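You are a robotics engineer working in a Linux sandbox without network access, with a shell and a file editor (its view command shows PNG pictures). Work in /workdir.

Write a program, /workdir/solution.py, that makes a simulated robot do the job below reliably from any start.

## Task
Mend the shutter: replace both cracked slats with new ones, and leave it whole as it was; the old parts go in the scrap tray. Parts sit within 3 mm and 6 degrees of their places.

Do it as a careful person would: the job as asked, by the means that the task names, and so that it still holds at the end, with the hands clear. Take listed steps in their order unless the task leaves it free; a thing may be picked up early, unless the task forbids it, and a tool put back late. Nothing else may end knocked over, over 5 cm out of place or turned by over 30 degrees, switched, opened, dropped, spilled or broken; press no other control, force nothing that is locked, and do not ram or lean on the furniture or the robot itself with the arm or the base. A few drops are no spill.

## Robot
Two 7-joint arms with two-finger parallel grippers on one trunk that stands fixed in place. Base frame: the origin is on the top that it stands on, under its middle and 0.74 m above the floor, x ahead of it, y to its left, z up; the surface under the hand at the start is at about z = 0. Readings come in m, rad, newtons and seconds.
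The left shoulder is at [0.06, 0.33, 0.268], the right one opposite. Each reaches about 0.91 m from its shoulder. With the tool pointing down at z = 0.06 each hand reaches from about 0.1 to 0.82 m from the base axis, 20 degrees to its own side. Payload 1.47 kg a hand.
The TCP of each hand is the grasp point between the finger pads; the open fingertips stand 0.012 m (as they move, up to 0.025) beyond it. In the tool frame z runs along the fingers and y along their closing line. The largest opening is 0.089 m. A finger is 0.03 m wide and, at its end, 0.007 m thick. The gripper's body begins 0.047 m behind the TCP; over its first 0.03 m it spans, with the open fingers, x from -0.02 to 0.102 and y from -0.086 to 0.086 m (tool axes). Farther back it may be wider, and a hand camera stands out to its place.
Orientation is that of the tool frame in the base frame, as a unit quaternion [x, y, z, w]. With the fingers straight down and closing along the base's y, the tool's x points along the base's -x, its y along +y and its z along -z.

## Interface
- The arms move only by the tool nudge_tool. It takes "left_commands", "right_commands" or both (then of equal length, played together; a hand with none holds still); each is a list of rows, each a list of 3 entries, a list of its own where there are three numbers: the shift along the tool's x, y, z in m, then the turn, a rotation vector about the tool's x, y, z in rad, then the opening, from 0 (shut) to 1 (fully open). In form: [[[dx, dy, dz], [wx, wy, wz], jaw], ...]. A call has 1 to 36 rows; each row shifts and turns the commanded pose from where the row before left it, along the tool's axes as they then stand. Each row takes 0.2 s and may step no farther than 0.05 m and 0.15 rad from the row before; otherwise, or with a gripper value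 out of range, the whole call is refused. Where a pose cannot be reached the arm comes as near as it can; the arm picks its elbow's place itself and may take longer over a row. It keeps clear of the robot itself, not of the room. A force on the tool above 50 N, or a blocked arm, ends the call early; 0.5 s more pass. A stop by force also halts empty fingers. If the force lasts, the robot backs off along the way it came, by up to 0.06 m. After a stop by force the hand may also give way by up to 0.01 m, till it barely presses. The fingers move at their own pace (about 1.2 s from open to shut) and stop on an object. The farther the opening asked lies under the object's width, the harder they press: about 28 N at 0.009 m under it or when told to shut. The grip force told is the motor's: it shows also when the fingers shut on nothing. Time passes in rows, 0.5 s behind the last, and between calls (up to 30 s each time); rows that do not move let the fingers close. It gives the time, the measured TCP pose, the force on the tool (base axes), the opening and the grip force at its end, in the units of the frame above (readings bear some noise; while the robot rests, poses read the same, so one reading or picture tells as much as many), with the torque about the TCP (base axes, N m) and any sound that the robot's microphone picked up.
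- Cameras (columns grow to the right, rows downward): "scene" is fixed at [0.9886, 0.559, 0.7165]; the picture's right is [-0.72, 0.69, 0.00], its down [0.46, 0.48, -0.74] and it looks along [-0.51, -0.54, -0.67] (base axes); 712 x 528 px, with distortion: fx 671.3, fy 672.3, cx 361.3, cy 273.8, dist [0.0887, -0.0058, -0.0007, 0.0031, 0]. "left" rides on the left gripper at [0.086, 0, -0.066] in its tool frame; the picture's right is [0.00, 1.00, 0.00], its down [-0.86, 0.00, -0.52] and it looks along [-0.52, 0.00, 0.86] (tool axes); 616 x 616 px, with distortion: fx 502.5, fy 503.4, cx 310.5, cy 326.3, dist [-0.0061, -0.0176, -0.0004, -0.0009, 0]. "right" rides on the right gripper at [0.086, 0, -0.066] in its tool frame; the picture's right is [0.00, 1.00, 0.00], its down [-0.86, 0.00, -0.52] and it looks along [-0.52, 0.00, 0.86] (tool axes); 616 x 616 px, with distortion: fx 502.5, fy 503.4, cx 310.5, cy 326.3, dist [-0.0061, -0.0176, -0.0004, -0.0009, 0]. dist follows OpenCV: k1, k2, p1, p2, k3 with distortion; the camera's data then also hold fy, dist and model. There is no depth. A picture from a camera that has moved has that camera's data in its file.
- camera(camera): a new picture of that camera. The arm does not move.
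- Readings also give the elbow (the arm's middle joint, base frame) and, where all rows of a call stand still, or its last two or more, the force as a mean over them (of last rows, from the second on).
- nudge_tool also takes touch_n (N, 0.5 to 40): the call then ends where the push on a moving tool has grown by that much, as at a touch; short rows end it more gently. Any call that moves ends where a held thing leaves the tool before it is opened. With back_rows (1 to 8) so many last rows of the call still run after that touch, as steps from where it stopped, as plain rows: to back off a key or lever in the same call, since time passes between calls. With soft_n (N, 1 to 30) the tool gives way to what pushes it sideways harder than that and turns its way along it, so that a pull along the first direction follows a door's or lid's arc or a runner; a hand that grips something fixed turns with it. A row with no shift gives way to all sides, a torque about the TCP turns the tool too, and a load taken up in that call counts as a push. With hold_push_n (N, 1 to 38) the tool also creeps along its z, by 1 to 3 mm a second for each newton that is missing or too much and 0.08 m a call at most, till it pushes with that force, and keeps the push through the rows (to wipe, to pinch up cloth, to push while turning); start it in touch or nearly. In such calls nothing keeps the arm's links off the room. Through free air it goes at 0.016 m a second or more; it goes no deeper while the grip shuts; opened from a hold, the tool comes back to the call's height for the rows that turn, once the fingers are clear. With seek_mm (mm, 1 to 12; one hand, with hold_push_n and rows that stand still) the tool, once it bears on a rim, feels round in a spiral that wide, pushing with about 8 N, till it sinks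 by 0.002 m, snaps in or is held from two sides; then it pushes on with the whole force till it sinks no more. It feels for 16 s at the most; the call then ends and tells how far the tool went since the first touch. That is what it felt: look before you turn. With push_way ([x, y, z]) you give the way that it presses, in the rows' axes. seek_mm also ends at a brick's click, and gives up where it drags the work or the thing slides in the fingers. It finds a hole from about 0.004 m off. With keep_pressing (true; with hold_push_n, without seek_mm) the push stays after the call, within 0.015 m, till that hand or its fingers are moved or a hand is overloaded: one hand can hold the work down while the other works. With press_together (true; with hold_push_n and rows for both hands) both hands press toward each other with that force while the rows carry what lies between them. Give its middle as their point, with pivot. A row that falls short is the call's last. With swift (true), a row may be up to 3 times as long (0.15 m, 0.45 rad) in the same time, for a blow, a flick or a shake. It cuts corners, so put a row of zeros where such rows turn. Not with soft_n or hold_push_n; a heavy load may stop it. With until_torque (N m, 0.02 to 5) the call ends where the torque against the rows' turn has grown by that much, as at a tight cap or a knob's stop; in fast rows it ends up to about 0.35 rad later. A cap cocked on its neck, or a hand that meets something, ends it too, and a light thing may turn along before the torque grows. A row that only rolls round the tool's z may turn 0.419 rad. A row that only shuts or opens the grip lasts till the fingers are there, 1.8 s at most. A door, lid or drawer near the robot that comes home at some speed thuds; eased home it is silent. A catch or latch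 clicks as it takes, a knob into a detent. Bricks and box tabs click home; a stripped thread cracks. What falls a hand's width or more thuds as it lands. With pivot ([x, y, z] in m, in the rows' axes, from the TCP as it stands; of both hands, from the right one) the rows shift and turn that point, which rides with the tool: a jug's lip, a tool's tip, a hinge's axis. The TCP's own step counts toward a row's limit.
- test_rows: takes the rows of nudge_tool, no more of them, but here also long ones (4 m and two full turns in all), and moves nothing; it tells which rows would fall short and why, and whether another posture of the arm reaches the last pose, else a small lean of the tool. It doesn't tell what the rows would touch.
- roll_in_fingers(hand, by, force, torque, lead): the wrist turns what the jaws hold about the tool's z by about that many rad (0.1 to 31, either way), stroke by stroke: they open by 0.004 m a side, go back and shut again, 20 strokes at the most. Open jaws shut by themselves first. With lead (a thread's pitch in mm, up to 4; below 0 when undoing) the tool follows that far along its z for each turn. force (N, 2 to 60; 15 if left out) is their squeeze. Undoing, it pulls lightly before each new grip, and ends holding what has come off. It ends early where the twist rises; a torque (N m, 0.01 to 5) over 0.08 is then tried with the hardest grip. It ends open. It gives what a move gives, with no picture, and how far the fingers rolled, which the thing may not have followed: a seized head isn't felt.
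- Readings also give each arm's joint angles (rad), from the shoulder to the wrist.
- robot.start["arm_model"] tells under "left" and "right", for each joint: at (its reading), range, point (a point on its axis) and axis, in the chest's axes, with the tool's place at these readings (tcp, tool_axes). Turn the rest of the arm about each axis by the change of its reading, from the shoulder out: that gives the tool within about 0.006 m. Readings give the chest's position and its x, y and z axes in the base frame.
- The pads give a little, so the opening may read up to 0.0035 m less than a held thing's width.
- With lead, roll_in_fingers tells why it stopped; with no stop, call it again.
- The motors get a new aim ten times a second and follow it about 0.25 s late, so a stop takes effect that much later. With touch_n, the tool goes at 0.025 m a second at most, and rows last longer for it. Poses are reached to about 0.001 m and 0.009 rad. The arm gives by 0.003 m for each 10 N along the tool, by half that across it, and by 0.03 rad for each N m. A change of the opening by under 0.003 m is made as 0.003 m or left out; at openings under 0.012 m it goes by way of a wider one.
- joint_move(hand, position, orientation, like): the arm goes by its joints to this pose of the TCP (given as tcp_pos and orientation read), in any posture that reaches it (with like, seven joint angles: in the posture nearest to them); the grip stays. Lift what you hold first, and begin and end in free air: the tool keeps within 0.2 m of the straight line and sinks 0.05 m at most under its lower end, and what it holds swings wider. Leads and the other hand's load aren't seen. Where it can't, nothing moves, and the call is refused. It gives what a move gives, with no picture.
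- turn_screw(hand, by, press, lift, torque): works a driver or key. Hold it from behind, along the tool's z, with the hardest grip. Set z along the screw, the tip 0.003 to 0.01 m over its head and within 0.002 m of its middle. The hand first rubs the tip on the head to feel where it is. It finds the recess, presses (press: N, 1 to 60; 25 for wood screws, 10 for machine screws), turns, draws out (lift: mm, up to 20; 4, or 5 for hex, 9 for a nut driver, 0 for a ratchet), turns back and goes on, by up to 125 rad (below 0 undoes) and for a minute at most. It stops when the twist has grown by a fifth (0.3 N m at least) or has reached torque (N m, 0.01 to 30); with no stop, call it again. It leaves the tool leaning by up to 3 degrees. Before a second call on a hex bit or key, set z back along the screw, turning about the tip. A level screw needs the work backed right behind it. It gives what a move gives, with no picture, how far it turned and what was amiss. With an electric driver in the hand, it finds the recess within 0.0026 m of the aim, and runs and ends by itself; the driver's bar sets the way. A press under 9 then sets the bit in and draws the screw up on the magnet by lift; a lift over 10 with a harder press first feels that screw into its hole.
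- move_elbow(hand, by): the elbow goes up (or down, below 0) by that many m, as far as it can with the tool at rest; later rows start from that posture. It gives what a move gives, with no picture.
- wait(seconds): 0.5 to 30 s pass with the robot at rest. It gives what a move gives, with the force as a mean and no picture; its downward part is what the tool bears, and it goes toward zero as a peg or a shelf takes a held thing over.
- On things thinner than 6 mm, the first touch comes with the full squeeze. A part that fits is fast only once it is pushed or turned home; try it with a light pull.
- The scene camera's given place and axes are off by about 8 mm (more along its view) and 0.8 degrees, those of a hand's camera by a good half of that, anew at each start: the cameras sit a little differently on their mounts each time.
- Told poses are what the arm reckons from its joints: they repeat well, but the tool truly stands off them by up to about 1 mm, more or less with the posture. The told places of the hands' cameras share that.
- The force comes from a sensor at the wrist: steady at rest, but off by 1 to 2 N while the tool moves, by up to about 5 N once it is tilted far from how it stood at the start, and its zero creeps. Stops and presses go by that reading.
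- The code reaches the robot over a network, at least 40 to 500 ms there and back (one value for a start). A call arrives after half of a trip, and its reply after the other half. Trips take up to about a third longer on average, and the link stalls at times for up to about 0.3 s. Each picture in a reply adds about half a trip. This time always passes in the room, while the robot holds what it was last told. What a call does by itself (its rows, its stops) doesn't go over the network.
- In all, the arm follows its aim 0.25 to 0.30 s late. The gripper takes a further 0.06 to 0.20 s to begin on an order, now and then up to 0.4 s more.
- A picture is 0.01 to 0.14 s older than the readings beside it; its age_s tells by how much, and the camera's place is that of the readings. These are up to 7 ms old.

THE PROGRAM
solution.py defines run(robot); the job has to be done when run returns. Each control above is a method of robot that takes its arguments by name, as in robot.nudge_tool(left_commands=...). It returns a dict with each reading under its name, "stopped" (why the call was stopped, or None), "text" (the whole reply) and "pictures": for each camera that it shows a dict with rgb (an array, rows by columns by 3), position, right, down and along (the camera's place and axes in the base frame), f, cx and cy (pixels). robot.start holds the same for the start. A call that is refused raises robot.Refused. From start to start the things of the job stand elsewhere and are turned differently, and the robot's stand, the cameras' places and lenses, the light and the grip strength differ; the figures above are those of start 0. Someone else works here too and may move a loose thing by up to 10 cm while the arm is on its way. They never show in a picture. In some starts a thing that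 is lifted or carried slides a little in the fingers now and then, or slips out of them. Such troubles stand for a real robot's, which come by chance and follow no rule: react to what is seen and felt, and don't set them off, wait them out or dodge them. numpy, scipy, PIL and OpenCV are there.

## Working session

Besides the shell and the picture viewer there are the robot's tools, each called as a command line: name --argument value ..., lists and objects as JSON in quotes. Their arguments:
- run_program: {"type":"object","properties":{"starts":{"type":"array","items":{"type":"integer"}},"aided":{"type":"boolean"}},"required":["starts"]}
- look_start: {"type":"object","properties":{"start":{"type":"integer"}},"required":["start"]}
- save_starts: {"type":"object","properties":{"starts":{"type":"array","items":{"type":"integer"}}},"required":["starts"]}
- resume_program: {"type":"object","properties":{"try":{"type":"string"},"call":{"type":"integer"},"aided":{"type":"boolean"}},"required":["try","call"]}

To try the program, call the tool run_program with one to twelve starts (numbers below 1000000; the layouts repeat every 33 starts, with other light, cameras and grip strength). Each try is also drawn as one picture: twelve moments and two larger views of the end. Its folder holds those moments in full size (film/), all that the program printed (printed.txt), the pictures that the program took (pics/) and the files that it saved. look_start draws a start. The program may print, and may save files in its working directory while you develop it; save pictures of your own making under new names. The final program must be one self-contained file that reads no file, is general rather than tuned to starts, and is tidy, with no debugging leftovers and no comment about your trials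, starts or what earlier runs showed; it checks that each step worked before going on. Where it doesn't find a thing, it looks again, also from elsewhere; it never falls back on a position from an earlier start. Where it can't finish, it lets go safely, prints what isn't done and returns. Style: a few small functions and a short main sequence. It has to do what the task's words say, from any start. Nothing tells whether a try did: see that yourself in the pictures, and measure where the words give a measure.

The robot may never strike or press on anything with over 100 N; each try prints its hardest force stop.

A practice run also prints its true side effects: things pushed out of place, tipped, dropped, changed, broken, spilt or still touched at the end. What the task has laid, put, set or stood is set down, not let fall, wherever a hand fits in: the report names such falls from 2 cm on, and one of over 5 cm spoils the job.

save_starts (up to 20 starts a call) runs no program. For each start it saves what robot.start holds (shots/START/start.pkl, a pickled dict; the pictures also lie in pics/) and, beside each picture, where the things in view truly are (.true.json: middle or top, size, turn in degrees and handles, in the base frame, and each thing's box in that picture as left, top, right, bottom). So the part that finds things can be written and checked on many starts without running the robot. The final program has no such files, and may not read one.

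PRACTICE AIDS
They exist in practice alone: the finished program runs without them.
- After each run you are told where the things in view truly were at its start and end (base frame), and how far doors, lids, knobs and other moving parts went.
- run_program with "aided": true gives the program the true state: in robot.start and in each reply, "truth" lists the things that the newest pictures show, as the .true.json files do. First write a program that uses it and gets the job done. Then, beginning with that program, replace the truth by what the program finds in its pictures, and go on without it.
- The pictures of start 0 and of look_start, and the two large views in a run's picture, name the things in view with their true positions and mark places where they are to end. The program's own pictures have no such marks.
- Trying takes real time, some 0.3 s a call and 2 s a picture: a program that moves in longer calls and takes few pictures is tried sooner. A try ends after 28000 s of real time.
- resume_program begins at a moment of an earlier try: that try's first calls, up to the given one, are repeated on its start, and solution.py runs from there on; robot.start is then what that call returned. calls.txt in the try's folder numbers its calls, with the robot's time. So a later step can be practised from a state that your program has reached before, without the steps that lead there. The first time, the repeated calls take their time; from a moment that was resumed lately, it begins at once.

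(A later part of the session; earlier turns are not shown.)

```bash
cd /workdir && cat dbg.py solution.py lg dv.py kin.py sheet.py
```

```text
"""Development wrapper: logs every call, and the truth where there is one. The program itself never sees the truth."""
import numpy as np, pickle, sys, builtins, time
np.set_printoptions(precision=4,suppress=True,linewidth=200)
def print(*a):
    with open('log.txt','a') as f: builtins.print(*a,file=f)
SPY=None
class Spy:
    def __init__(s,robot,drop=None):
        global SPY; SPY=s
        s.r=robot; s.start=dict(robot.start); s.Refused=robot.Refused; s.n=0; s.known=[]; s.drop=drop; s.T=None; s.last=None
        s.truth(s.start.pop('truth',None))
    def truth(s,T):
        if T: s.T=T
        for t in T or []:
            if 'centre' not in t or 'yaw' not in t or t['centre'][2]<-0.1 and 'sl' not in t['name'] and 'strip' not in t['name']: continue
            same=[k for k in s.known if k['name']==t['name'] and np.linalg.norm(np.subtract(k['centre'],t['centre']))<0.0025 and abs(k['tilt']-t['tilt'])<4]
            if not same:
                if s.n: print('      TRUE',t['name'],t['centre'],'yaw',t['yaw'],'tilt',t['tilt'],t['foot_top_z'])
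                s.known.append(t)
    def __getattr__(s,name):
        def call(**kw):
            s.n+=1
            f=sys._getframe(1); names=[]
            while f and f.f_code.co_name not in('run','mend'): names.append(f.f_code.co_name); f=f.f_back
            where='>'.join(n for n in names[::-1] if n not in('send','move','insist','<listcomp>','<dictcomp>','<lambda>','<genexpr>'))
            r=s.drop(s,where,kw) if s.drop and name=='nudge_tool' else None
            if r is None: r=getattr(s.r,name)(**kw)
            if name=='camera':
                pickle.dump(dict(r,last=s.last),open(f'p{s.n:03d}.pkl','wb')); print(f'{s.n:3d} PIC {kw["camera"]} {where}')
            else:
                h='left' if 'left_commands' in kw or kw.get('hand')=='left' else 'right'
                if h+'_tcp_pos' in r:
                    s.last={k:v for k,v in r.items() if k not in('text','pictures','truth')}
                    st=r['stopped'] or ''
                    if 'as much as was asked' in st: st='TOUCH'
                    print(f"{s.n:3d} {h[0]} t={r['time_s']:.0f} {where} p={r[h+'_tcp_pos']} f={r[h+'_ft_force']} o={r[h+'_opening']} {r.get('heard','')} {st and 'STOP '+st}")
                else: print(s.n,name,r['text'])
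            r=dict(r); s.truth(r.pop('truth',None))
            return r
        return call
def note(*a):
    out=[]
    for x in a:
        if isinstance(x,np.ndarray) and x.shape==(4,4):
            from scipy.spatial.transform import Rotation
            out.append(f"{x[:3,3]} ypr={np.round(Rotation.from_matrix(x[:3,:3]).as_euler('ZXY',degrees=True),2)}")
        elif isinstance(x,(float,np.floating)): out.append(f'{x:.3f}')
        else: out.append(str(x))
    print('    #',*out)
def dump(views,**k):
    pickle.dump(dict(k,views=[(v.lens,v.mount) for v in views],truth=SPY.T),open(f'h{SPY.n:03d}.pkl','wb'))
class Dropper:
    """Test rig: lets go of the carried part at a random row, to exercise the recovery."""
    def __init__(s,seed,chance,most=99,only=''): s.g=np.random.default_rng(seed); s.chance=chance; s.left=most; s.only=only
    def __call__(s,spy,where,kw):
        import re
        rows=kw.get('left_commands')
        if not rows or not spy.last or rows[0][2]>0 or spy.last['left_opening']<0.004 or len(kw)>1 or not s.left: return
        if any(w in where for w in('jaws','regrasp','let_go','press')) or not re.search(s.only,where): return
        if where.endswith('pull>back') : return
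        length=sum(np.linalg.norm(r[0]) for r in rows)
        if s.g.random()>s.chance*(length+0.02)/0.3: return
        s.left-=1; k=int(s.g.integers(len(rows))); w=(spy.last['left_opening']+0.012)/0.089
        print('    DROP',where,k,'of',len(rows))
        spy.r.nudge_tool(left_commands=rows[:k]+[[r[0],r[1],w] for r in rows[k:k+3]])
        spy.r.nudge_tool(left_commands=[[[0,0,-0.03],[0,0,0],w]])
        r=dict(spy.r.nudge_tool(left_commands=[[[0,0,0],[0,0,0],0]])); r['stopped']='the held thing left the tool'
        return r
import sys; sys.path.insert(0,'/workdir')
import job, dbg
job.note=dbg.note; job.dump=dbg.dump
def run(robot):
    job.run(dbg.Spy(robot))
#!/bin/bash
# lg RUNGLOB PATTERN WIDTH
for d in /workdir/runs/$1; do echo "== $(basename $d)"; grep -E "${2:-.}" $d/log.txt | sed 's/, /,/g; s/  */ /g; s/\[ /[/g' | cut -c1-${3:-190}; done
from vis import *
import pickle, json, glob
np.set_printoptions(precision=4,suppress=True,linewidth=200)
def load(run,n,cam='left',mount=np.eye(4)):
    r=pickle.load(open(f'{glob.glob(f"runs/{run}*")[0]}/{n}.pkl','rb')); v=View(r['pictures'][cam],mount); v.truth=r.get('truth'); return v
def yawof(P): return np.degrees(np.arctan2(P[1,0],P[0,0]))
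def draw(view,segs,dbg=None,k=0,scale=1):
    im=cv2.resize(view.lens['rgb'][:,:,::-1],None,fx=scale,fy=scale,interpolation=cv2.INTER_CUBIC)
    f=lambda p:tuple(int(round(((c+0.5)*scale-0.5)*16)) for c in p)
    for s in segs:
        a,b=view.project(s); cv2.line(im,f(a),f(b),(255,0,0),1,cv2.LINE_AA,4)
    if dbg:
        for p in dbg['hits'][k][3]: cv2.circle(im,f(p),14,(0,0,255),-1,cv2.LINE_AA,4)
    return im
def topdown(view,pose,z,ur,vr,cell=0.00025):
    gu,gv=np.meshgrid(np.arange(*ur,cell),np.arange(vr[1],vr[0],-cell))
    px=view.project(apply(pose,np.dstack([gu,gv,np.full_like(gu,z)]))).astype(np.float32)
    return cv2.remap(view.lens['rgb'][:,:,::-1].copy(),px[...,0],px[...,1],cv2.INTER_CUBIC)
import re
def calib(run):
    L=open(glob.glob(f"runs/{run}")[0]+'/log.txt').read()
    m=re.search(r'# survey \[(.*?)\] ypr=\[(.*?)\] \S+ \[(.*?)\]',L)
    p,a,mt=[np.array(g.split(),float) for g in m.groups()]
    return place(*p,*a), twist(mt/1000)
def grid(im,ur,vr,cell,step=0.01):
    im=im.copy()
    for u in np.arange(np.ceil(ur[0]/step)*step,ur[1],step):
        x=int((u-ur[0])/cell); cv2.line(im,(x,0),(x,im.shape[0]),(255,255,0) if round(u/step)%5==0 else (120,120,0),1)
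        if round(u/step)%5==0: cv2.putText(im,f'{u:.2f}',(x,12),0,0.45,(0,255,255),1)
    for v in np.arange(np.ceil(vr[0]/step)*step,vr[1],step):
        y=int((vr[1]-v)/cell); cv2.line(im,(0,y),(im.shape[1],y),(255,255,0) if round(v/step)%5==0 else (120,120,0),1)
        if round(v/step)%5==0: cv2.putText(im,f'{v:.2f}',(0,y),0,0.45,(0,255,255),1)
    return im
from vis import *
import pickle, json
np.set_printoptions(precision=3,suppress=True,linewidth=200)
def start(n): return pickle.load(open(f'shots/{n}/start.pkl','rb'))
S0=start(0)
def fk(hand,q,S=S0,points=False):
    m=S['arm_model'][hand]; T=np.eye(4); pts=[]
    for a,p,ax,x in zip(m['at'],m['point'],m['axis'],q):
        pts.append(apply(T,p))
        T=T@place(*p)@twist(np.r_[0,0,0,np.array(ax)*(x-a)])@place(*-np.array(p))
    tool=place(*m['tcp']); tool[:3,:3]=np.array(m['tool_axes']).T
    C=place(*S['chest position'])
    if points: return apply(C,pts)
    return C@T@tool
def ik(hand,goal,like):
    lo,hi=np.array(S0['arm_model'][hand]['range']).T
    f=lambda q:np.r_[untwist(inv(goal)@fk(hand,q))*[1,1,1,.3,.3,.3]*1000,(q-like)*0.3]
    r=least_squares(f,np.clip(like,lo+.01,hi-.01),bounds=(lo,hi))
    return r.x,np.linalg.norm(r.fun[:6])
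def truth(n): return json.load(open(f'shots/{n}/pics/000_scene.true.json'))['things']
if __name__=='__main__':
    for n in range(33):
        s=start(n); T=truth(n)
        fr=[t for t in T if t['name']=='shutter frame'][0]
        other=[(t['name'],t['centre'],t['size']) for t in T if 'centre' in t and not any(k in t['name'] for k in('shutter','slat','strip','scrap')) and t['centre'][2]>-0.02]
        print(n,fr['centre'][:2],fr['yaw'],'L',np.round(s['left_joint angles'],1),'R',np.round(s['right_joint angles'],1),np.round(s['right_elbow'],2),other)
import sys, cv2, numpy as np
def sheet(files, out, cols, scale=1.0, crop=None):
    ims=[]
    for f in files:
        im=cv2.imread(f) if isinstance(f,str) else f
        if crop: im=im[crop[1]:crop[3],crop[0]:crop[2]]
        im=cv2.resize(im,None,fx=scale,fy=scale,interpolation=cv2.INTER_AREA if scale<1 else cv2.INTER_CUBIC)
        if isinstance(f,str): cv2.putText(im,f[-28:],(3,14),0,0.45,(0,255,255),1)
        ims.append(im)
    h=max(i.shape[0] for i in ims); w=max(i.shape[1] for i in ims)
    rows=(len(ims)+cols-1)//cols
    S=np.zeros((rows*h,cols*w,3),np.uint8)
    for k,i in enumerate(ims): S[k//cols*h:k//cols*h+i.shape[0],k%cols*w:k%cols*w+i.shape[1]]=i
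    cv2.imwrite(out,S)
```

```bash
cd /workdir && cat old/job.py
```

```text
from vis import *

BOARD_Z, FRAME_Z, TRAY_Z = 0.010, 0.046, 0.014
SLAT, STRIP = (0.168, 0.007, 0.036), (0.27, 0.024, 0.013)
GROOVES = np.linspace(-0.1, 0.1, 6)
PEG_U, PEG_V = 0.089, 0.11
SLAT_GRASP = place(0.02, 0, 0.022, roll=180)
STRIP_GRASP = place(0.035, 0, 0.0205, roll=180)
PARK = place(0.38, -0.50, 0.33, yaw=135, roll=180)
POSTURE = {"left": (0.75, -0.1, -0.4, 2.0, 0.0, 1.2, 0.2), "right": (0.6, -0.6, -0.6, 2.0, -0.4, 1.5, -2.3)}
OPEN = 0.089
AIMS = [(0, 0), (0, 0), (0.0007, 0), (0, -0.0007), (-0.0007, 0), (0, 0.0007)]

def note(*a, **k): pass

class Trouble(Exception):
    pass

class Dropped(Trouble):
    pass

def slat_seat(k): return place(0, GROOVES[k], 0.030, roll=-35)
def strip_seat(side): return place(side * PEG_U, 0, FRAME_Z + STRIP[2] / 2, yaw=90)
def yaw_of(pose): return np.degrees(np.arctan2(pose[1, 0], pose[0, 0]))
def raised(pose, dz): return place(z=dz) @ pose
def apart(a, b, reach=0.1):
    ends = [(reach, 0, 0), (-reach, 0, 0)]
    return np.linalg.norm(apply(a, ends) - apply(b, ends), axis=1).max()

def rounded_box(size, radius):
    ball = np.array([d for d in itertools.product((0, 1), repeat=3) if any(d)], float)
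    corner = np.array(size) / 2 - radius + radius * ball / np.linalg.norm(ball, axis=1, keepdims=True)
    return np.concatenate([corner * signs for signs in itertools.product((1, -1), repeat=3)])

def frame_outline(view, pose):
    eye = apply(inv(pose), view.told[:3, 3])
    corners = np.array([(0.115 * a, 0.17 * b, FRAME_Z) for a, b in ((1, -1), (1, 1), (-1, 1), (-1, -1), (1, -1))])
    return [polyline([a, b], 0.01) for a, b in zip(corners[:-1], corners[1:]) if np.cross(b - a, eye - a)[2] > 0]

def stile_outline(view, pose, side):
    pieces = []
    for v in (PEG_V, -PEG_V):
        peg = [circle(side * PEG_U, v, z, r) for z, r in ((FRAME_Z, 0.003), (0.054, 0.003), (0.055, 0.002))]
        pieces.append(silhouette(view, pose, np.vstack(peg))[:, ::-1])
    for v in GROOVES + 0.0112:
        notch = [(0.077, -0.0049), (0.0852, -0.0049), (0.0852, 0.0049), (0.077, 0.0049)]
        pieces.append(polyline([(side * a, v + b, FRAME_Z) for a, b in notch[::-side]], 0.003))
        pieces.append(polyline([(side * 0.077, v - b, FRAME_Z) for b in (0.008, 0.032)[::side]], 0.006))
    return pieces

def shutter_outline(covered, bare):
    def outline(view, pose):
        pieces = frame_outline(view, pose)
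        for side in covered:
            pieces += [polyline(circle(side * PEG_U, v, FRAME_Z + STRIP[2], 0.0037), 1) for v in (PEG_V, -PEG_V)]
            pieces.append(polyline([(side * 0.077, v, FRAME_Z + STRIP[2]) for v in (0.12, -0.12)[::side]], 0.01))
        for side in bare:
            pieces += stile_outline(view, pose, side)
        return np.concatenate(pieces)
    return outline

def slat_outline(view, pose):
    return silhouette(view, pose, rounded_box(SLAT, 0.0028))

def strip_outline(view, pose):
    holes = [polyline(circle(x, 0, STRIP[2] / 2, 0.0037, 24), 1) for x in (PEG_V, -PEG_V)]
    return np.concatenate([silhouette(view, pose, rounded_box(STRIP, 0.0007))] + holes)

def ring(length, width, band, weight):
    return ([(0, s * (width + band) / 2, length, band, weight * 0.35) for s in (1, -1)]
            + [(s * (length + band) / 2, 0, band, width, weight * 0.15) for s in (1, -1)])

def patch(colour, z, length, width, gap, band):
    return [(colour, z, [(0, 0, length, width, 0.5)] + ring(length + 2 * gap, width + 2 * gap, band, -0.5))]

SHUTTER_LOOK = [("white", FRAME_Z, ring(0.17, 0.27, 0.03, 0.4)),
                ("wood", BOARD_Z, [(0, 0.21, 0.26, 0.04, 0.1), (0, -0.21, 0.26, 0.04, 0.1), (0.155, 0, 0.03, 0.8, 0.15), (0, 0.385, 0.28, 0.04, 0.1)]),
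                ("red", 0.02, [(0.01, -0.31, 0.18, 0.08, 0.15)])]
TRAY_LOOK = patch("red", 0.03, 0.22, 0.12, 0.003, 0.015)
STRIP_LOOK = patch("white", 0.02, 0.27, 0.024, 0.003, 0.008)
SLAT_LOOK = patch("white", 0.035, 0.17, 0.008, 0.008, 0.008)

HELD = (0.004, 0.001, 0.004, 0.01, 0.06, 0.01)
RESTING = (0.01, 0.01, 0.001, 0.003, 0.003, 0.05)

class Arm:
    def __init__(self, robot, hand):
        self.robot, self.hand, self.mount, self.holding = robot, hand, np.eye(4), False
        self.read(robot.start)
        self.width = min(self.opening, OPEN)

    def read(self, reply):
        self.reply = reply
        self.pose = place(*reply[self.hand + "_tcp_pos"])
        self.pose[:3, :3] = Rotation.from_quat(reply[self.hand + "_orientation"]).as_matrix()
        self.force = np.array(reply[self.hand + "_ft_force"])
        self.opening = reply[self.hand + "_opening"]

    def send(self, steps, **options):
        rows = [[list(s[:3]), list(s[3:]), self.width / OPEN] for s in np.asarray(steps, float).tolist()]
        for first in range(0, len(rows), 36):
            self.read(self.robot.nudge_tool(**{self.hand + "_commands": rows[first:first + 36]}, **options))
            if self.reply["stopped"]:
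                break
        if self.holding and self.opening < 0.003:
            raise Dropped("the part left the fingers")
        return self.reply["stopped"]

    def move(self, goal, step=0.04, **options):
        way = untwist(inv(self.pose) @ goal)
        count = int(max(np.linalg.norm(way[:3]) / step, np.linalg.norm(way[3:]) / 0.14)) + 1
        stops = [twist(way * k / count) for k in range(count + 1)]
        return self.send([untwist(inv(a) @ b) for a, b in zip(stops[:-1], stops[1:])], **options)

    def go(self, goal, step=0.04):
        stopped = self.move(goal, step)
        if stopped or apart(self.pose, goal) > 0.01:
            raise Trouble(f"the {self.hand} hand did not get to its place: {stopped}")

    def unwind(self, goal):
        self.read(self.robot.joint_move(hand=self.hand, position=goal[:3, 3].tolist(), like=list(POSTURE[self.hand]),
                                        orientation=Rotation.from_matrix(goal[:3, :3]).as_quat().tolist()))
        note(self.hand, self.reply[self.hand + "_joint angles"], self.reply[self.hand + "_elbow"])

    def settle(self, goal):
        for _ in range(4):
            self.go(goal)
            if apart(self.pose, goal) < 0.0005:
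                break

    def advance(self, distance, step=0.01, **options):
        return self.move(self.pose @ place(z=distance), step, **options)

    def jaws(self, width):
        self.width, self.holding = width, False
        self.send([np.zeros(6)])

    def grip(self, size):
        self.jaws(0)
        self.holding = abs(self.opening - size) < 0.003
        return self.holding

    def look(self):
        return View(self.robot.camera(camera=self.hand)["pictures"][self.hand], self.mount)


class Job:
    def __init__(self, robot):
        self.robot, self.left, self.right = robot, Arm(robot, "left"), Arm(robot, "right")
        self.covered = {1, -1}

    def over(self, u, v, z, yaw=0, roll=0):
        return self.shutter @ place(u, v, z, roll=roll) @ place(yaw=yaw, roll=180)

    def scene(self):
        return View(self.robot.camera(camera="scene")["pictures"]["scene"])

    def survey(self):
        views = [View(p) for p in self.robot.start["pictures"].values()]
        self.shutter, score = match(views, SHUTTER_LOOK, place(0.45), 0.4, range(-180, 180, 3), 0.008)
        note("coarse", self.shutter, score)
        self.right.width = 0
        self.right.unwind(PARK)
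        self.left.unwind(self.over(0.03, 0.07, 0.3))
        views = []
        for spot in ((0, -0.07, 0.26, -90), (0.03, 0, 0.26, 0), (0.03, 0.12, 0.2, 0, -35), (0, 0.07, 0.26, 90)):
            self.left.go(self.over(*spot))
            views.append(self.left.look())
        self.shutter, score = match(views, SHUTTER_LOOK[:1] + [("white", FRAME_Z, ring(0.23, 0.34, 0.02, -0.4))], self.shutter, 0.04, np.arange(-4, 4.1), 0.002)
        note("coarse2", self.shutter, score)
        self.shutter, quality = fit(views, shutter_outline((1, -1), ()), self.shutter, (0.01, 0.01, 0.001, 0.001, 0.001, 0.03), (20, 10, 5, 3, 3), (0.005,) * 3 + (0.01,) * 3)
        self.left.mount = views[0].mount
        note("survey", self.shutter, quality, untwist(self.left.mount) * 1000)
        x, z = np.meshgrid(np.linspace(-0.06, 0.06, 60), np.linspace(-0.006, 0.012, 12))
        face = np.dstack([x, np.full_like(x, -SLAT[1] / 2), z])
        marks = [1 - views[0].sample(views[0].white, views[0].project(apply(self.shutter @ slat_seat(k), face))).mean() for k in range(6)]
        note("marks", np.round(marks, 2))
        return sorted(np.argsort(marks)[-2:])

    def sight_shutter(self, view, covered=None, bare=None):
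        covered = self.covered if covered is None else covered
        bare = {1, -1} - self.covered if bare is None else bare
        pose, quality = fit([view], shutter_outline(covered, bare), self.shutter, (0.004, 0.004, 0.001, 0.002, 0.002, 0.015))
        note("shutter", pose, quality)
        if quality < 0.5:
            raise Trouble("the shutter is not where it was")
        self.shutter = pose

    def sight_held(self, view, outline, grasp):
        pose, quality = fit([view], outline, self.left.pose @ inv(grasp), HELD, (24, 12, 6, 3))
        note("held", np.round(untwist(grasp @ inv(self.left.pose) @ pose) * ([1000] * 3 + [57.3] * 3), 2), quality)
        return inv(pose) @ self.left.pose

    def remove_strip(self, side):
        arm, other = self.left, self.right
        arm.width = 0.04
        arm.go(raised(self.shutter @ strip_seat(side) @ STRIP_GRASP, 0.07))
        self.sight_shutter(arm.look())
        other.go(self.over(0, -0.148, 0.2, 180))
        other.go(self.over(0, -0.148, 0.082, 180))
        other.advance(0.02, 0.004, touch_n=4)
        other.advance(0.006, 0.002)
        grasp = self.shutter @ strip_seat(side) @ STRIP_GRASP
        arm.go(raised(grasp, 0.02))
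        arm.move(grasp, 0.005, touch_n=5)
        if not arm.grip(STRIP[1]):
            raise Trouble("missed the strip")
        arm.advance(-0.022, 0.002)
        self.covered.discard(side)
        other.advance(-0.08, 0.04)
        other.go(PARK)
        spot = self.shutter @ (place(0.155, 0, yaw=90) if side > 0 else place(0.02, 0.21)) @ place(z=BOARD_Z + STRIP[2] / 2)
        arm.go(raised(spot @ STRIP_GRASP, 0.058))
        held = self.sight_held(arm.look(), strip_outline, STRIP_GRASP)
        arm.go(raised(spot @ held, 0.012))
        arm.advance(0.02, 0.003, touch_n=3)
        arm.jaws(0.034)
        arm.advance(-0.1, 0.04)
        return spot

    def scrap_slat(self, k, number):
        arm = self.left
        arm.width = 0.022
        arm.go(self.shutter @ slat_seat(k) @ raised(SLAT_GRASP, 0.06))
        self.sight_shutter(arm.look())
        grasp = self.shutter @ slat_seat(k) @ SLAT_GRASP
        arm.go(grasp @ place(z=-0.035))
        arm.move(grasp, 0.005, touch_n=5)
        if not arm.grip(SLAT[1]):
            raise Trouble("missed the slat")
        arm.advance(-0.06, 0.005)
        arm.go(self.over(0.03, -0.19, 0.1, 0, -35))
        view = arm.look()
        held = self.sight_held(view, slat_outline, SLAT_GRASP)
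        tray, score = match([view], TRAY_LOOK, self.shutter @ place(0.01, -0.31), 0.12, range(-30, 31, 2), 0.003)
        note("tray", tray, score)
        spot = tray @ place(0, (-0.044, 0.002)[number], TRAY_Z + 0.002, roll=-35) @ place(z=SLAT[2] / 2)
        arm.go(raised(spot @ held, 0.03))
        arm.go(raised(spot @ held, 0.008))
        arm.move(raised(spot @ held, -0.008), 0.003, touch_n=3)
        arm.jaws(0.018)
        arm.advance(-0.035)
        arm.go(raised(arm.pose, 0.08))
        arm.look()

    def fit_slat(self, k):
        arm = self.left
        arm.width = 0.03
        arm.go(self.over(0.04, 0.3, 0.18))
        view = arm.look()
        slat, score = match([view], SLAT_LOOK, self.shutter @ place(0.01, 0.3), 0.1, range(-20, 21, 2), 0.002)
        slat, quality = fit([view], slat_outline, raised(slat, 0.032), (0.01, 0.005, 0.001, 0.05, 0.003, 0.05))
        note("slat", slat, score, quality)
        arm.go(raised(slat @ SLAT_GRASP, 0.06))
        slat, quality = fit([arm.look()], slat_outline, slat, (0.005, 0.005, 0.001, 0.05, 0.003, 0.05))
        note("slat2", slat, quality)
        slat = place(*slat[:3, 3], yaw=yaw_of(slat))
        arm.go(raised(slat @ SLAT_GRASP, 0.03))
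        arm.move(slat @ SLAT_GRASP, 0.005, touch_n=5)
        if not arm.grip(SLAT[1]):
            raise Trouble("missed the slat")
        arm.advance(-0.05)
        held = self.sight_held(arm.look(), slat_outline, SLAT_GRASP)
        for aim in AIMS:
            arm.go(self.shutter @ slat_seat(k) @ place(-0.008, 0, 0.06) @ held)
            view = arm.look()
            self.sight_shutter(view)
            held = self.sight_held(view, slat_outline, held)
            seat = self.shutter @ slat_seat(k) @ place(*aim)
            arm.settle(seat @ place(z=0.045) @ held)
            arm.move(seat @ place(z=-0.005) @ held, 0.004, touch_n=5)
            short = untwist(inv(seat) @ arm.pose @ inv(held))
            note("slat in", short * 1000)
            if short[2] < 0.004:
                break
            arm.go(seat @ place(z=0.055) @ held, 0.01)
        else:
            raise Trouble("slat jammed")
        arm.jaws(0.02)
        arm.advance(-0.06, 0.02)
        arm.look()

    def fit_strip(self, side, spot):
        arm = self.left
        arm.width = 0.036
        arm.go(raised(spot @ STRIP_GRASP, 0.12))
        view = arm.look()
        strip, score = match([view], STRIP_LOOK, place(*spot[:2, 3], yaw=yaw_of(spot)), 0.1, range(-20, 21, 2), 0.002)
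        strip, quality = fit([view], strip_outline, raised(strip, 0.0165), RESTING)
        note("strip", strip, score, quality)
        arm.go(raised(strip @ STRIP_GRASP, 0.02))
        arm.move(strip @ STRIP_GRASP, 0.005, touch_n=5)
        if not arm.grip(STRIP[1]):
            raise Trouble("missed the strip")
        arm.advance(-0.06, 0.02)
        held = self.sight_held(arm.look(), strip_outline, STRIP_GRASP)
        for aim in AIMS:
            arm.go(self.shutter @ place(-0.04 * side, 0, 0.02) @ strip_seat(side) @ held)
            view = arm.look()
            self.sight_shutter(view, (), (side,))
            held = self.sight_held(view, strip_outline, held)
            seat = self.shutter @ strip_seat(side) @ place(*aim)
            arm.go(raised(seat @ held, 0.02))
            arm.settle(raised(seat @ held, 0.013))
            arm.move(raised(seat @ held, -0.003), 0.002, touch_n=5)
            short = untwist(inv(seat) @ arm.pose @ inv(held))
            note("strip in", short * 1000)
            if short[2] < 0.004:
                break
            arm.go(raised(seat @ held, 0.02))
        else:
            raise Trouble("strip jammed")
        arm.send(np.zeros((8, 6)), hold_push_n=26)
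        note("strip home", untwist(inv(seat) @ arm.pose @ inv(held)) * 1000)
        arm.send(np.zeros((8, 6)), hold_push_n=1)
        arm.jaws(0.04)
        arm.advance(-0.07, 0.04)
        self.covered.add(side)
        arm.look()


def run(robot):
    job = Job(robot)
    try:
        cracked = job.survey()
        spots = {side: job.remove_strip(side) for side in (1, -1)}
        for number, k in enumerate(cracked):
            job.scrap_slat(k, number)
            job.fit_slat(k)
        for side in (-1, 1):
            job.fit_strip(side, spots[side])
    except Trouble as why:
        print("NOT DONE:", why)
        job.left.holding = False
        job.left.move(raised(job.left.pose, 0.1))
        job.left.look()
        job.scene()
```

run_program --starts '[2,27,5]' --aided true

```text
start 2: the program ran to its end; ended at 349 s after 213 calls; force stops 1, the hardest at 60 N; side effects: wash tub was pushed out of place; picture: runs/012_start2/film.png
truly, at the start (base frame, m): shutter slat middle [0.485, -0.09, 0.03], turned 90.0 degrees; shutter slat middle [0.485, -0.05, 0.03], turned 90.0 degrees; shutter slat middle [0.495, 0.28, 0.032], turned -174.0 degrees; shutter slat middle [0.495, 0.34, 0.032], turned -174.0 degrees; shutter slat middle [0.485, 0.07, 0.03], turned 90.0 degrees; shutter slat middle [0.485, 0.11, 0.03], turned 90.0 degrees; cover strip middle [0.574, 0.01, 0.053], turned 90.0 degrees; cover strip middle [0.396, 0.01, 0.053], turned 90.0 degrees; cracked slat middle [0.485, -0.01, 0.03], turned 90.0 degrees; cracked slat middle [0.485, 0.03, 0.03], turned 90.0 degrees; scrap tray top [0.495, -0.3, 0.014], turned 90.0 degrees; shutter frame middle [0.483, 0.01, 0.033], turned 90.0 degrees; scrap tray middle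 [0.495, -0.3, 0.023], turned 90.0 degrees; shutter work board middle [0.505, 0.01, 0.014], turned 90.0 degrees; shutter leaflet middle [0.188, 0.057, 0.133], turned 89.0 degrees
truly, at the end (base frame, m): shutter slat middle [0.485, -0.09, 0.029], turned 90.0 degrees; shutter slat middle [0.485, -0.05, 0.029], turned 90.0 degrees; shutter slat middle [0.495, 0.28, 0.032], turned -172.0 degrees; shutter slat middle [0.495, 0.34, 0.032], turned -172.0 degrees; shutter slat middle [0.485, 0.07, 0.029], turned 90.0 degrees; shutter slat middle [0.485, 0.11, 0.029], turned 90.0 degrees; cover strip middle [0.641, 0.01, 0.017], turned 90.0 degrees; cover strip middle [0.503, 0.221, 0.017], turned 0.0 degrees; cracked slat middle [0.492, -0.337, 0.018], turned 90.0 degrees; cracked slat middle [0.485, 0.03, 0.029], turned 90.0 degrees; scrap tray top [0.495, -0.3, 0.014], turned 90.0 degrees; shutter frame middle [0.482, 0.01, 0.033], turned 90.0 degrees; shutter work board middle [0.505, 0.01, 0.014], turned 90.0 degrees; scrap tray middle [0.495, -0.3, 0.023], turned 90.0 degrees; shutter leaflet middle [0.137, 0.043, 0.133], turned 100.0 degrees
NOT DONE: the fingers have no room round the part

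start 27: the program ran to its end; ended at 266 s after 180 calls; force stops 3, the hardest at 62 N; side effects: wash tub tipped; gym shorts on the floor; wash tub was pushed out of place; gym shorts was pushed out of place; wash tub was dropped, not set down; picture: runs/012_start27/film.png
truly, at the start (base frame, m): shutter slat middle [0.385, -0.018, 0.03], turned 45.0 degrees; shutter slat middle [0.414, 0.011, 0.03], turned 45.0 degrees; shutter slat middle [0.654, 0.237, 0.032], turned 141.0 degrees; shutter slat middle [0.697, 0.279, 0.032], turned 141.0 degrees; shutter slat middle [0.499, 0.096, 0.03], turned 45.0 degrees; shutter slat middle [0.527, 0.124, 0.03], turned 45.0 degrees; cover strip middle [0.519, -0.01, 0.053], turned 45.0 degrees; cover strip middle [0.393, 0.116, 0.053], turned 45.0 degrees; cracked slat middle [0.442, 0.039, 0.03], turned 45.0 degrees; cracked slat middle [0.47, 0.067, 0.03], turned 45.0 degrees; scrap tray top [0.244, -0.173, 0.014], turned 45.0 degrees; shutter leaflet middle [0.292, 0.313, 0.133], turned 41.0 degrees; shutter frame middle [0.454, 0.055, 0.033], turned 45.0 degrees; shutter work board middle [0.47, 0.039, 0.014], turned 45.0 degrees; scrap tray middle [0.244, -0.173, 0.023], turned 45.0 degrees
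truly, at the end (base frame, m): shutter slat middle [0.386, -0.017, 0.029], turned 45.0 degrees; shutter slat middle [0.414, 0.011, 0.029], turned 45.0 degrees; shutter slat middle [0.654, 0.237, 0.032], turned 144.0 degrees; shutter slat middle [0.697, 0.279, 0.032], turned 144.0 degrees; shutter slat middle [0.499, 0.096, 0.029], turned 45.0 degrees; shutter slat middle [0.527, 0.124, 0.029], turned 45.0 degrees; cover strip middle [0.567, -0.057, 0.017], turned 45.0 degrees; cover strip middle [0.62, 0.187, 0.017], turned -45.0 degrees; cracked slat middle [0.217, -0.199, 0.018], turned 46.0 degrees; cracked slat middle [0.471, 0.067, 0.029], turned 45.0 degrees; scrap tray top [0.244, -0.173, 0.014], turned 45.0 degrees; shutter frame middle [0.455, 0.055, 0.033], turned 45.0 degrees; shutter work board middle [0.47, 0.039, 0.014], turned 45.0 degrees; shutter leaflet middle [0.287, 0.313, 0.133], turned 53.0 degrees; scrap tray middle [0.244, -0.173, 0.023], turned 45.0 degrees
NOT DONE: the left hand was stopped

start 5: the program ran to its end; ended at 295 s after 194 calls; force stops 3, the hardest at 72 N; side effects: wash tub was pushed out of place; picture: runs/012_start5/film.png
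truly, at the start (base frame, m): shutter slat middle [0.485, -0.04, 0.03], turned 90.0 degrees; shutter slat middle [0.485, 0.0, 0.03], turned 90.0 degrees; shutter slat middle [0.495, 0.33, 0.032], turned -174.0 degrees; shutter slat middle [0.495, 0.39, 0.032], turned -174.0 degrees; shutter slat middle [0.485, 0.12, 0.03], turned 90.0 degrees; shutter slat middle [0.485, 0.16, 0.03], turned 90.0 degrees; cover strip middle [0.574, 0.06, 0.053], turned 90.0 degrees; cover strip middle [0.396, 0.06, 0.053], turned 90.0 degrees; cracked slat middle [0.485, 0.04, 0.03], turned 90.0 degrees; cracked slat middle [0.485, 0.08, 0.03], turned 90.0 degrees; scrap tray top [0.495, -0.25, 0.014], turned 90.0 degrees; shutter leaflet middle [0.195, 0.045, 0.133], turned 86.0 degrees; shutter frame middle [0.483, 0.06, 0.033], turned 90.0 degrees; scrap tray middle [0.495, -0.25, 0.023], turned 90.0 degrees; shutter work board middle [0.505, 0.06, 0.014], turned 90.0 degrees
truly, at the end (base frame, m): shutter slat middle [0.486, -0.04, 0.029], turned 90.0 degrees; shutter slat middle [0.486, 0.0, 0.029], turned 90.0 degrees; shutter slat middle [0.495, 0.33, 0.032], turned -171.0 degrees; shutter slat middle [0.495, 0.39, 0.032], turned -171.0 degrees; shutter slat middle [0.486, 0.12, 0.029], turned 90.0 degrees; shutter slat middle [0.486, 0.16, 0.029], turned 90.0 degrees; cover strip middle [0.64, 0.059, 0.017], turned 90.0 degrees; cover strip middle [0.508, 0.269, 0.017], turned 0.0 degrees; cracked slat middle [0.494, -0.283, 0.018], turned 90.0 degrees; cracked slat middle [0.486, 0.08, 0.029], turned 90.0 degrees; scrap tray top [0.495, -0.25, 0.014], turned 90.0 degrees; shutter frame middle [0.483, 0.06, 0.033], turned 90.0 degrees; shutter work board middle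 [0.505, 0.06, 0.014], turned 90.0 degrees; shutter leaflet middle [0.195, 0.045, 0.133], turned 86.0 degrees; scrap tray middle [0.495, -0.25, 0.023], turned 90.0 degrees
NOT DONE: the fingers have no room round the part
```

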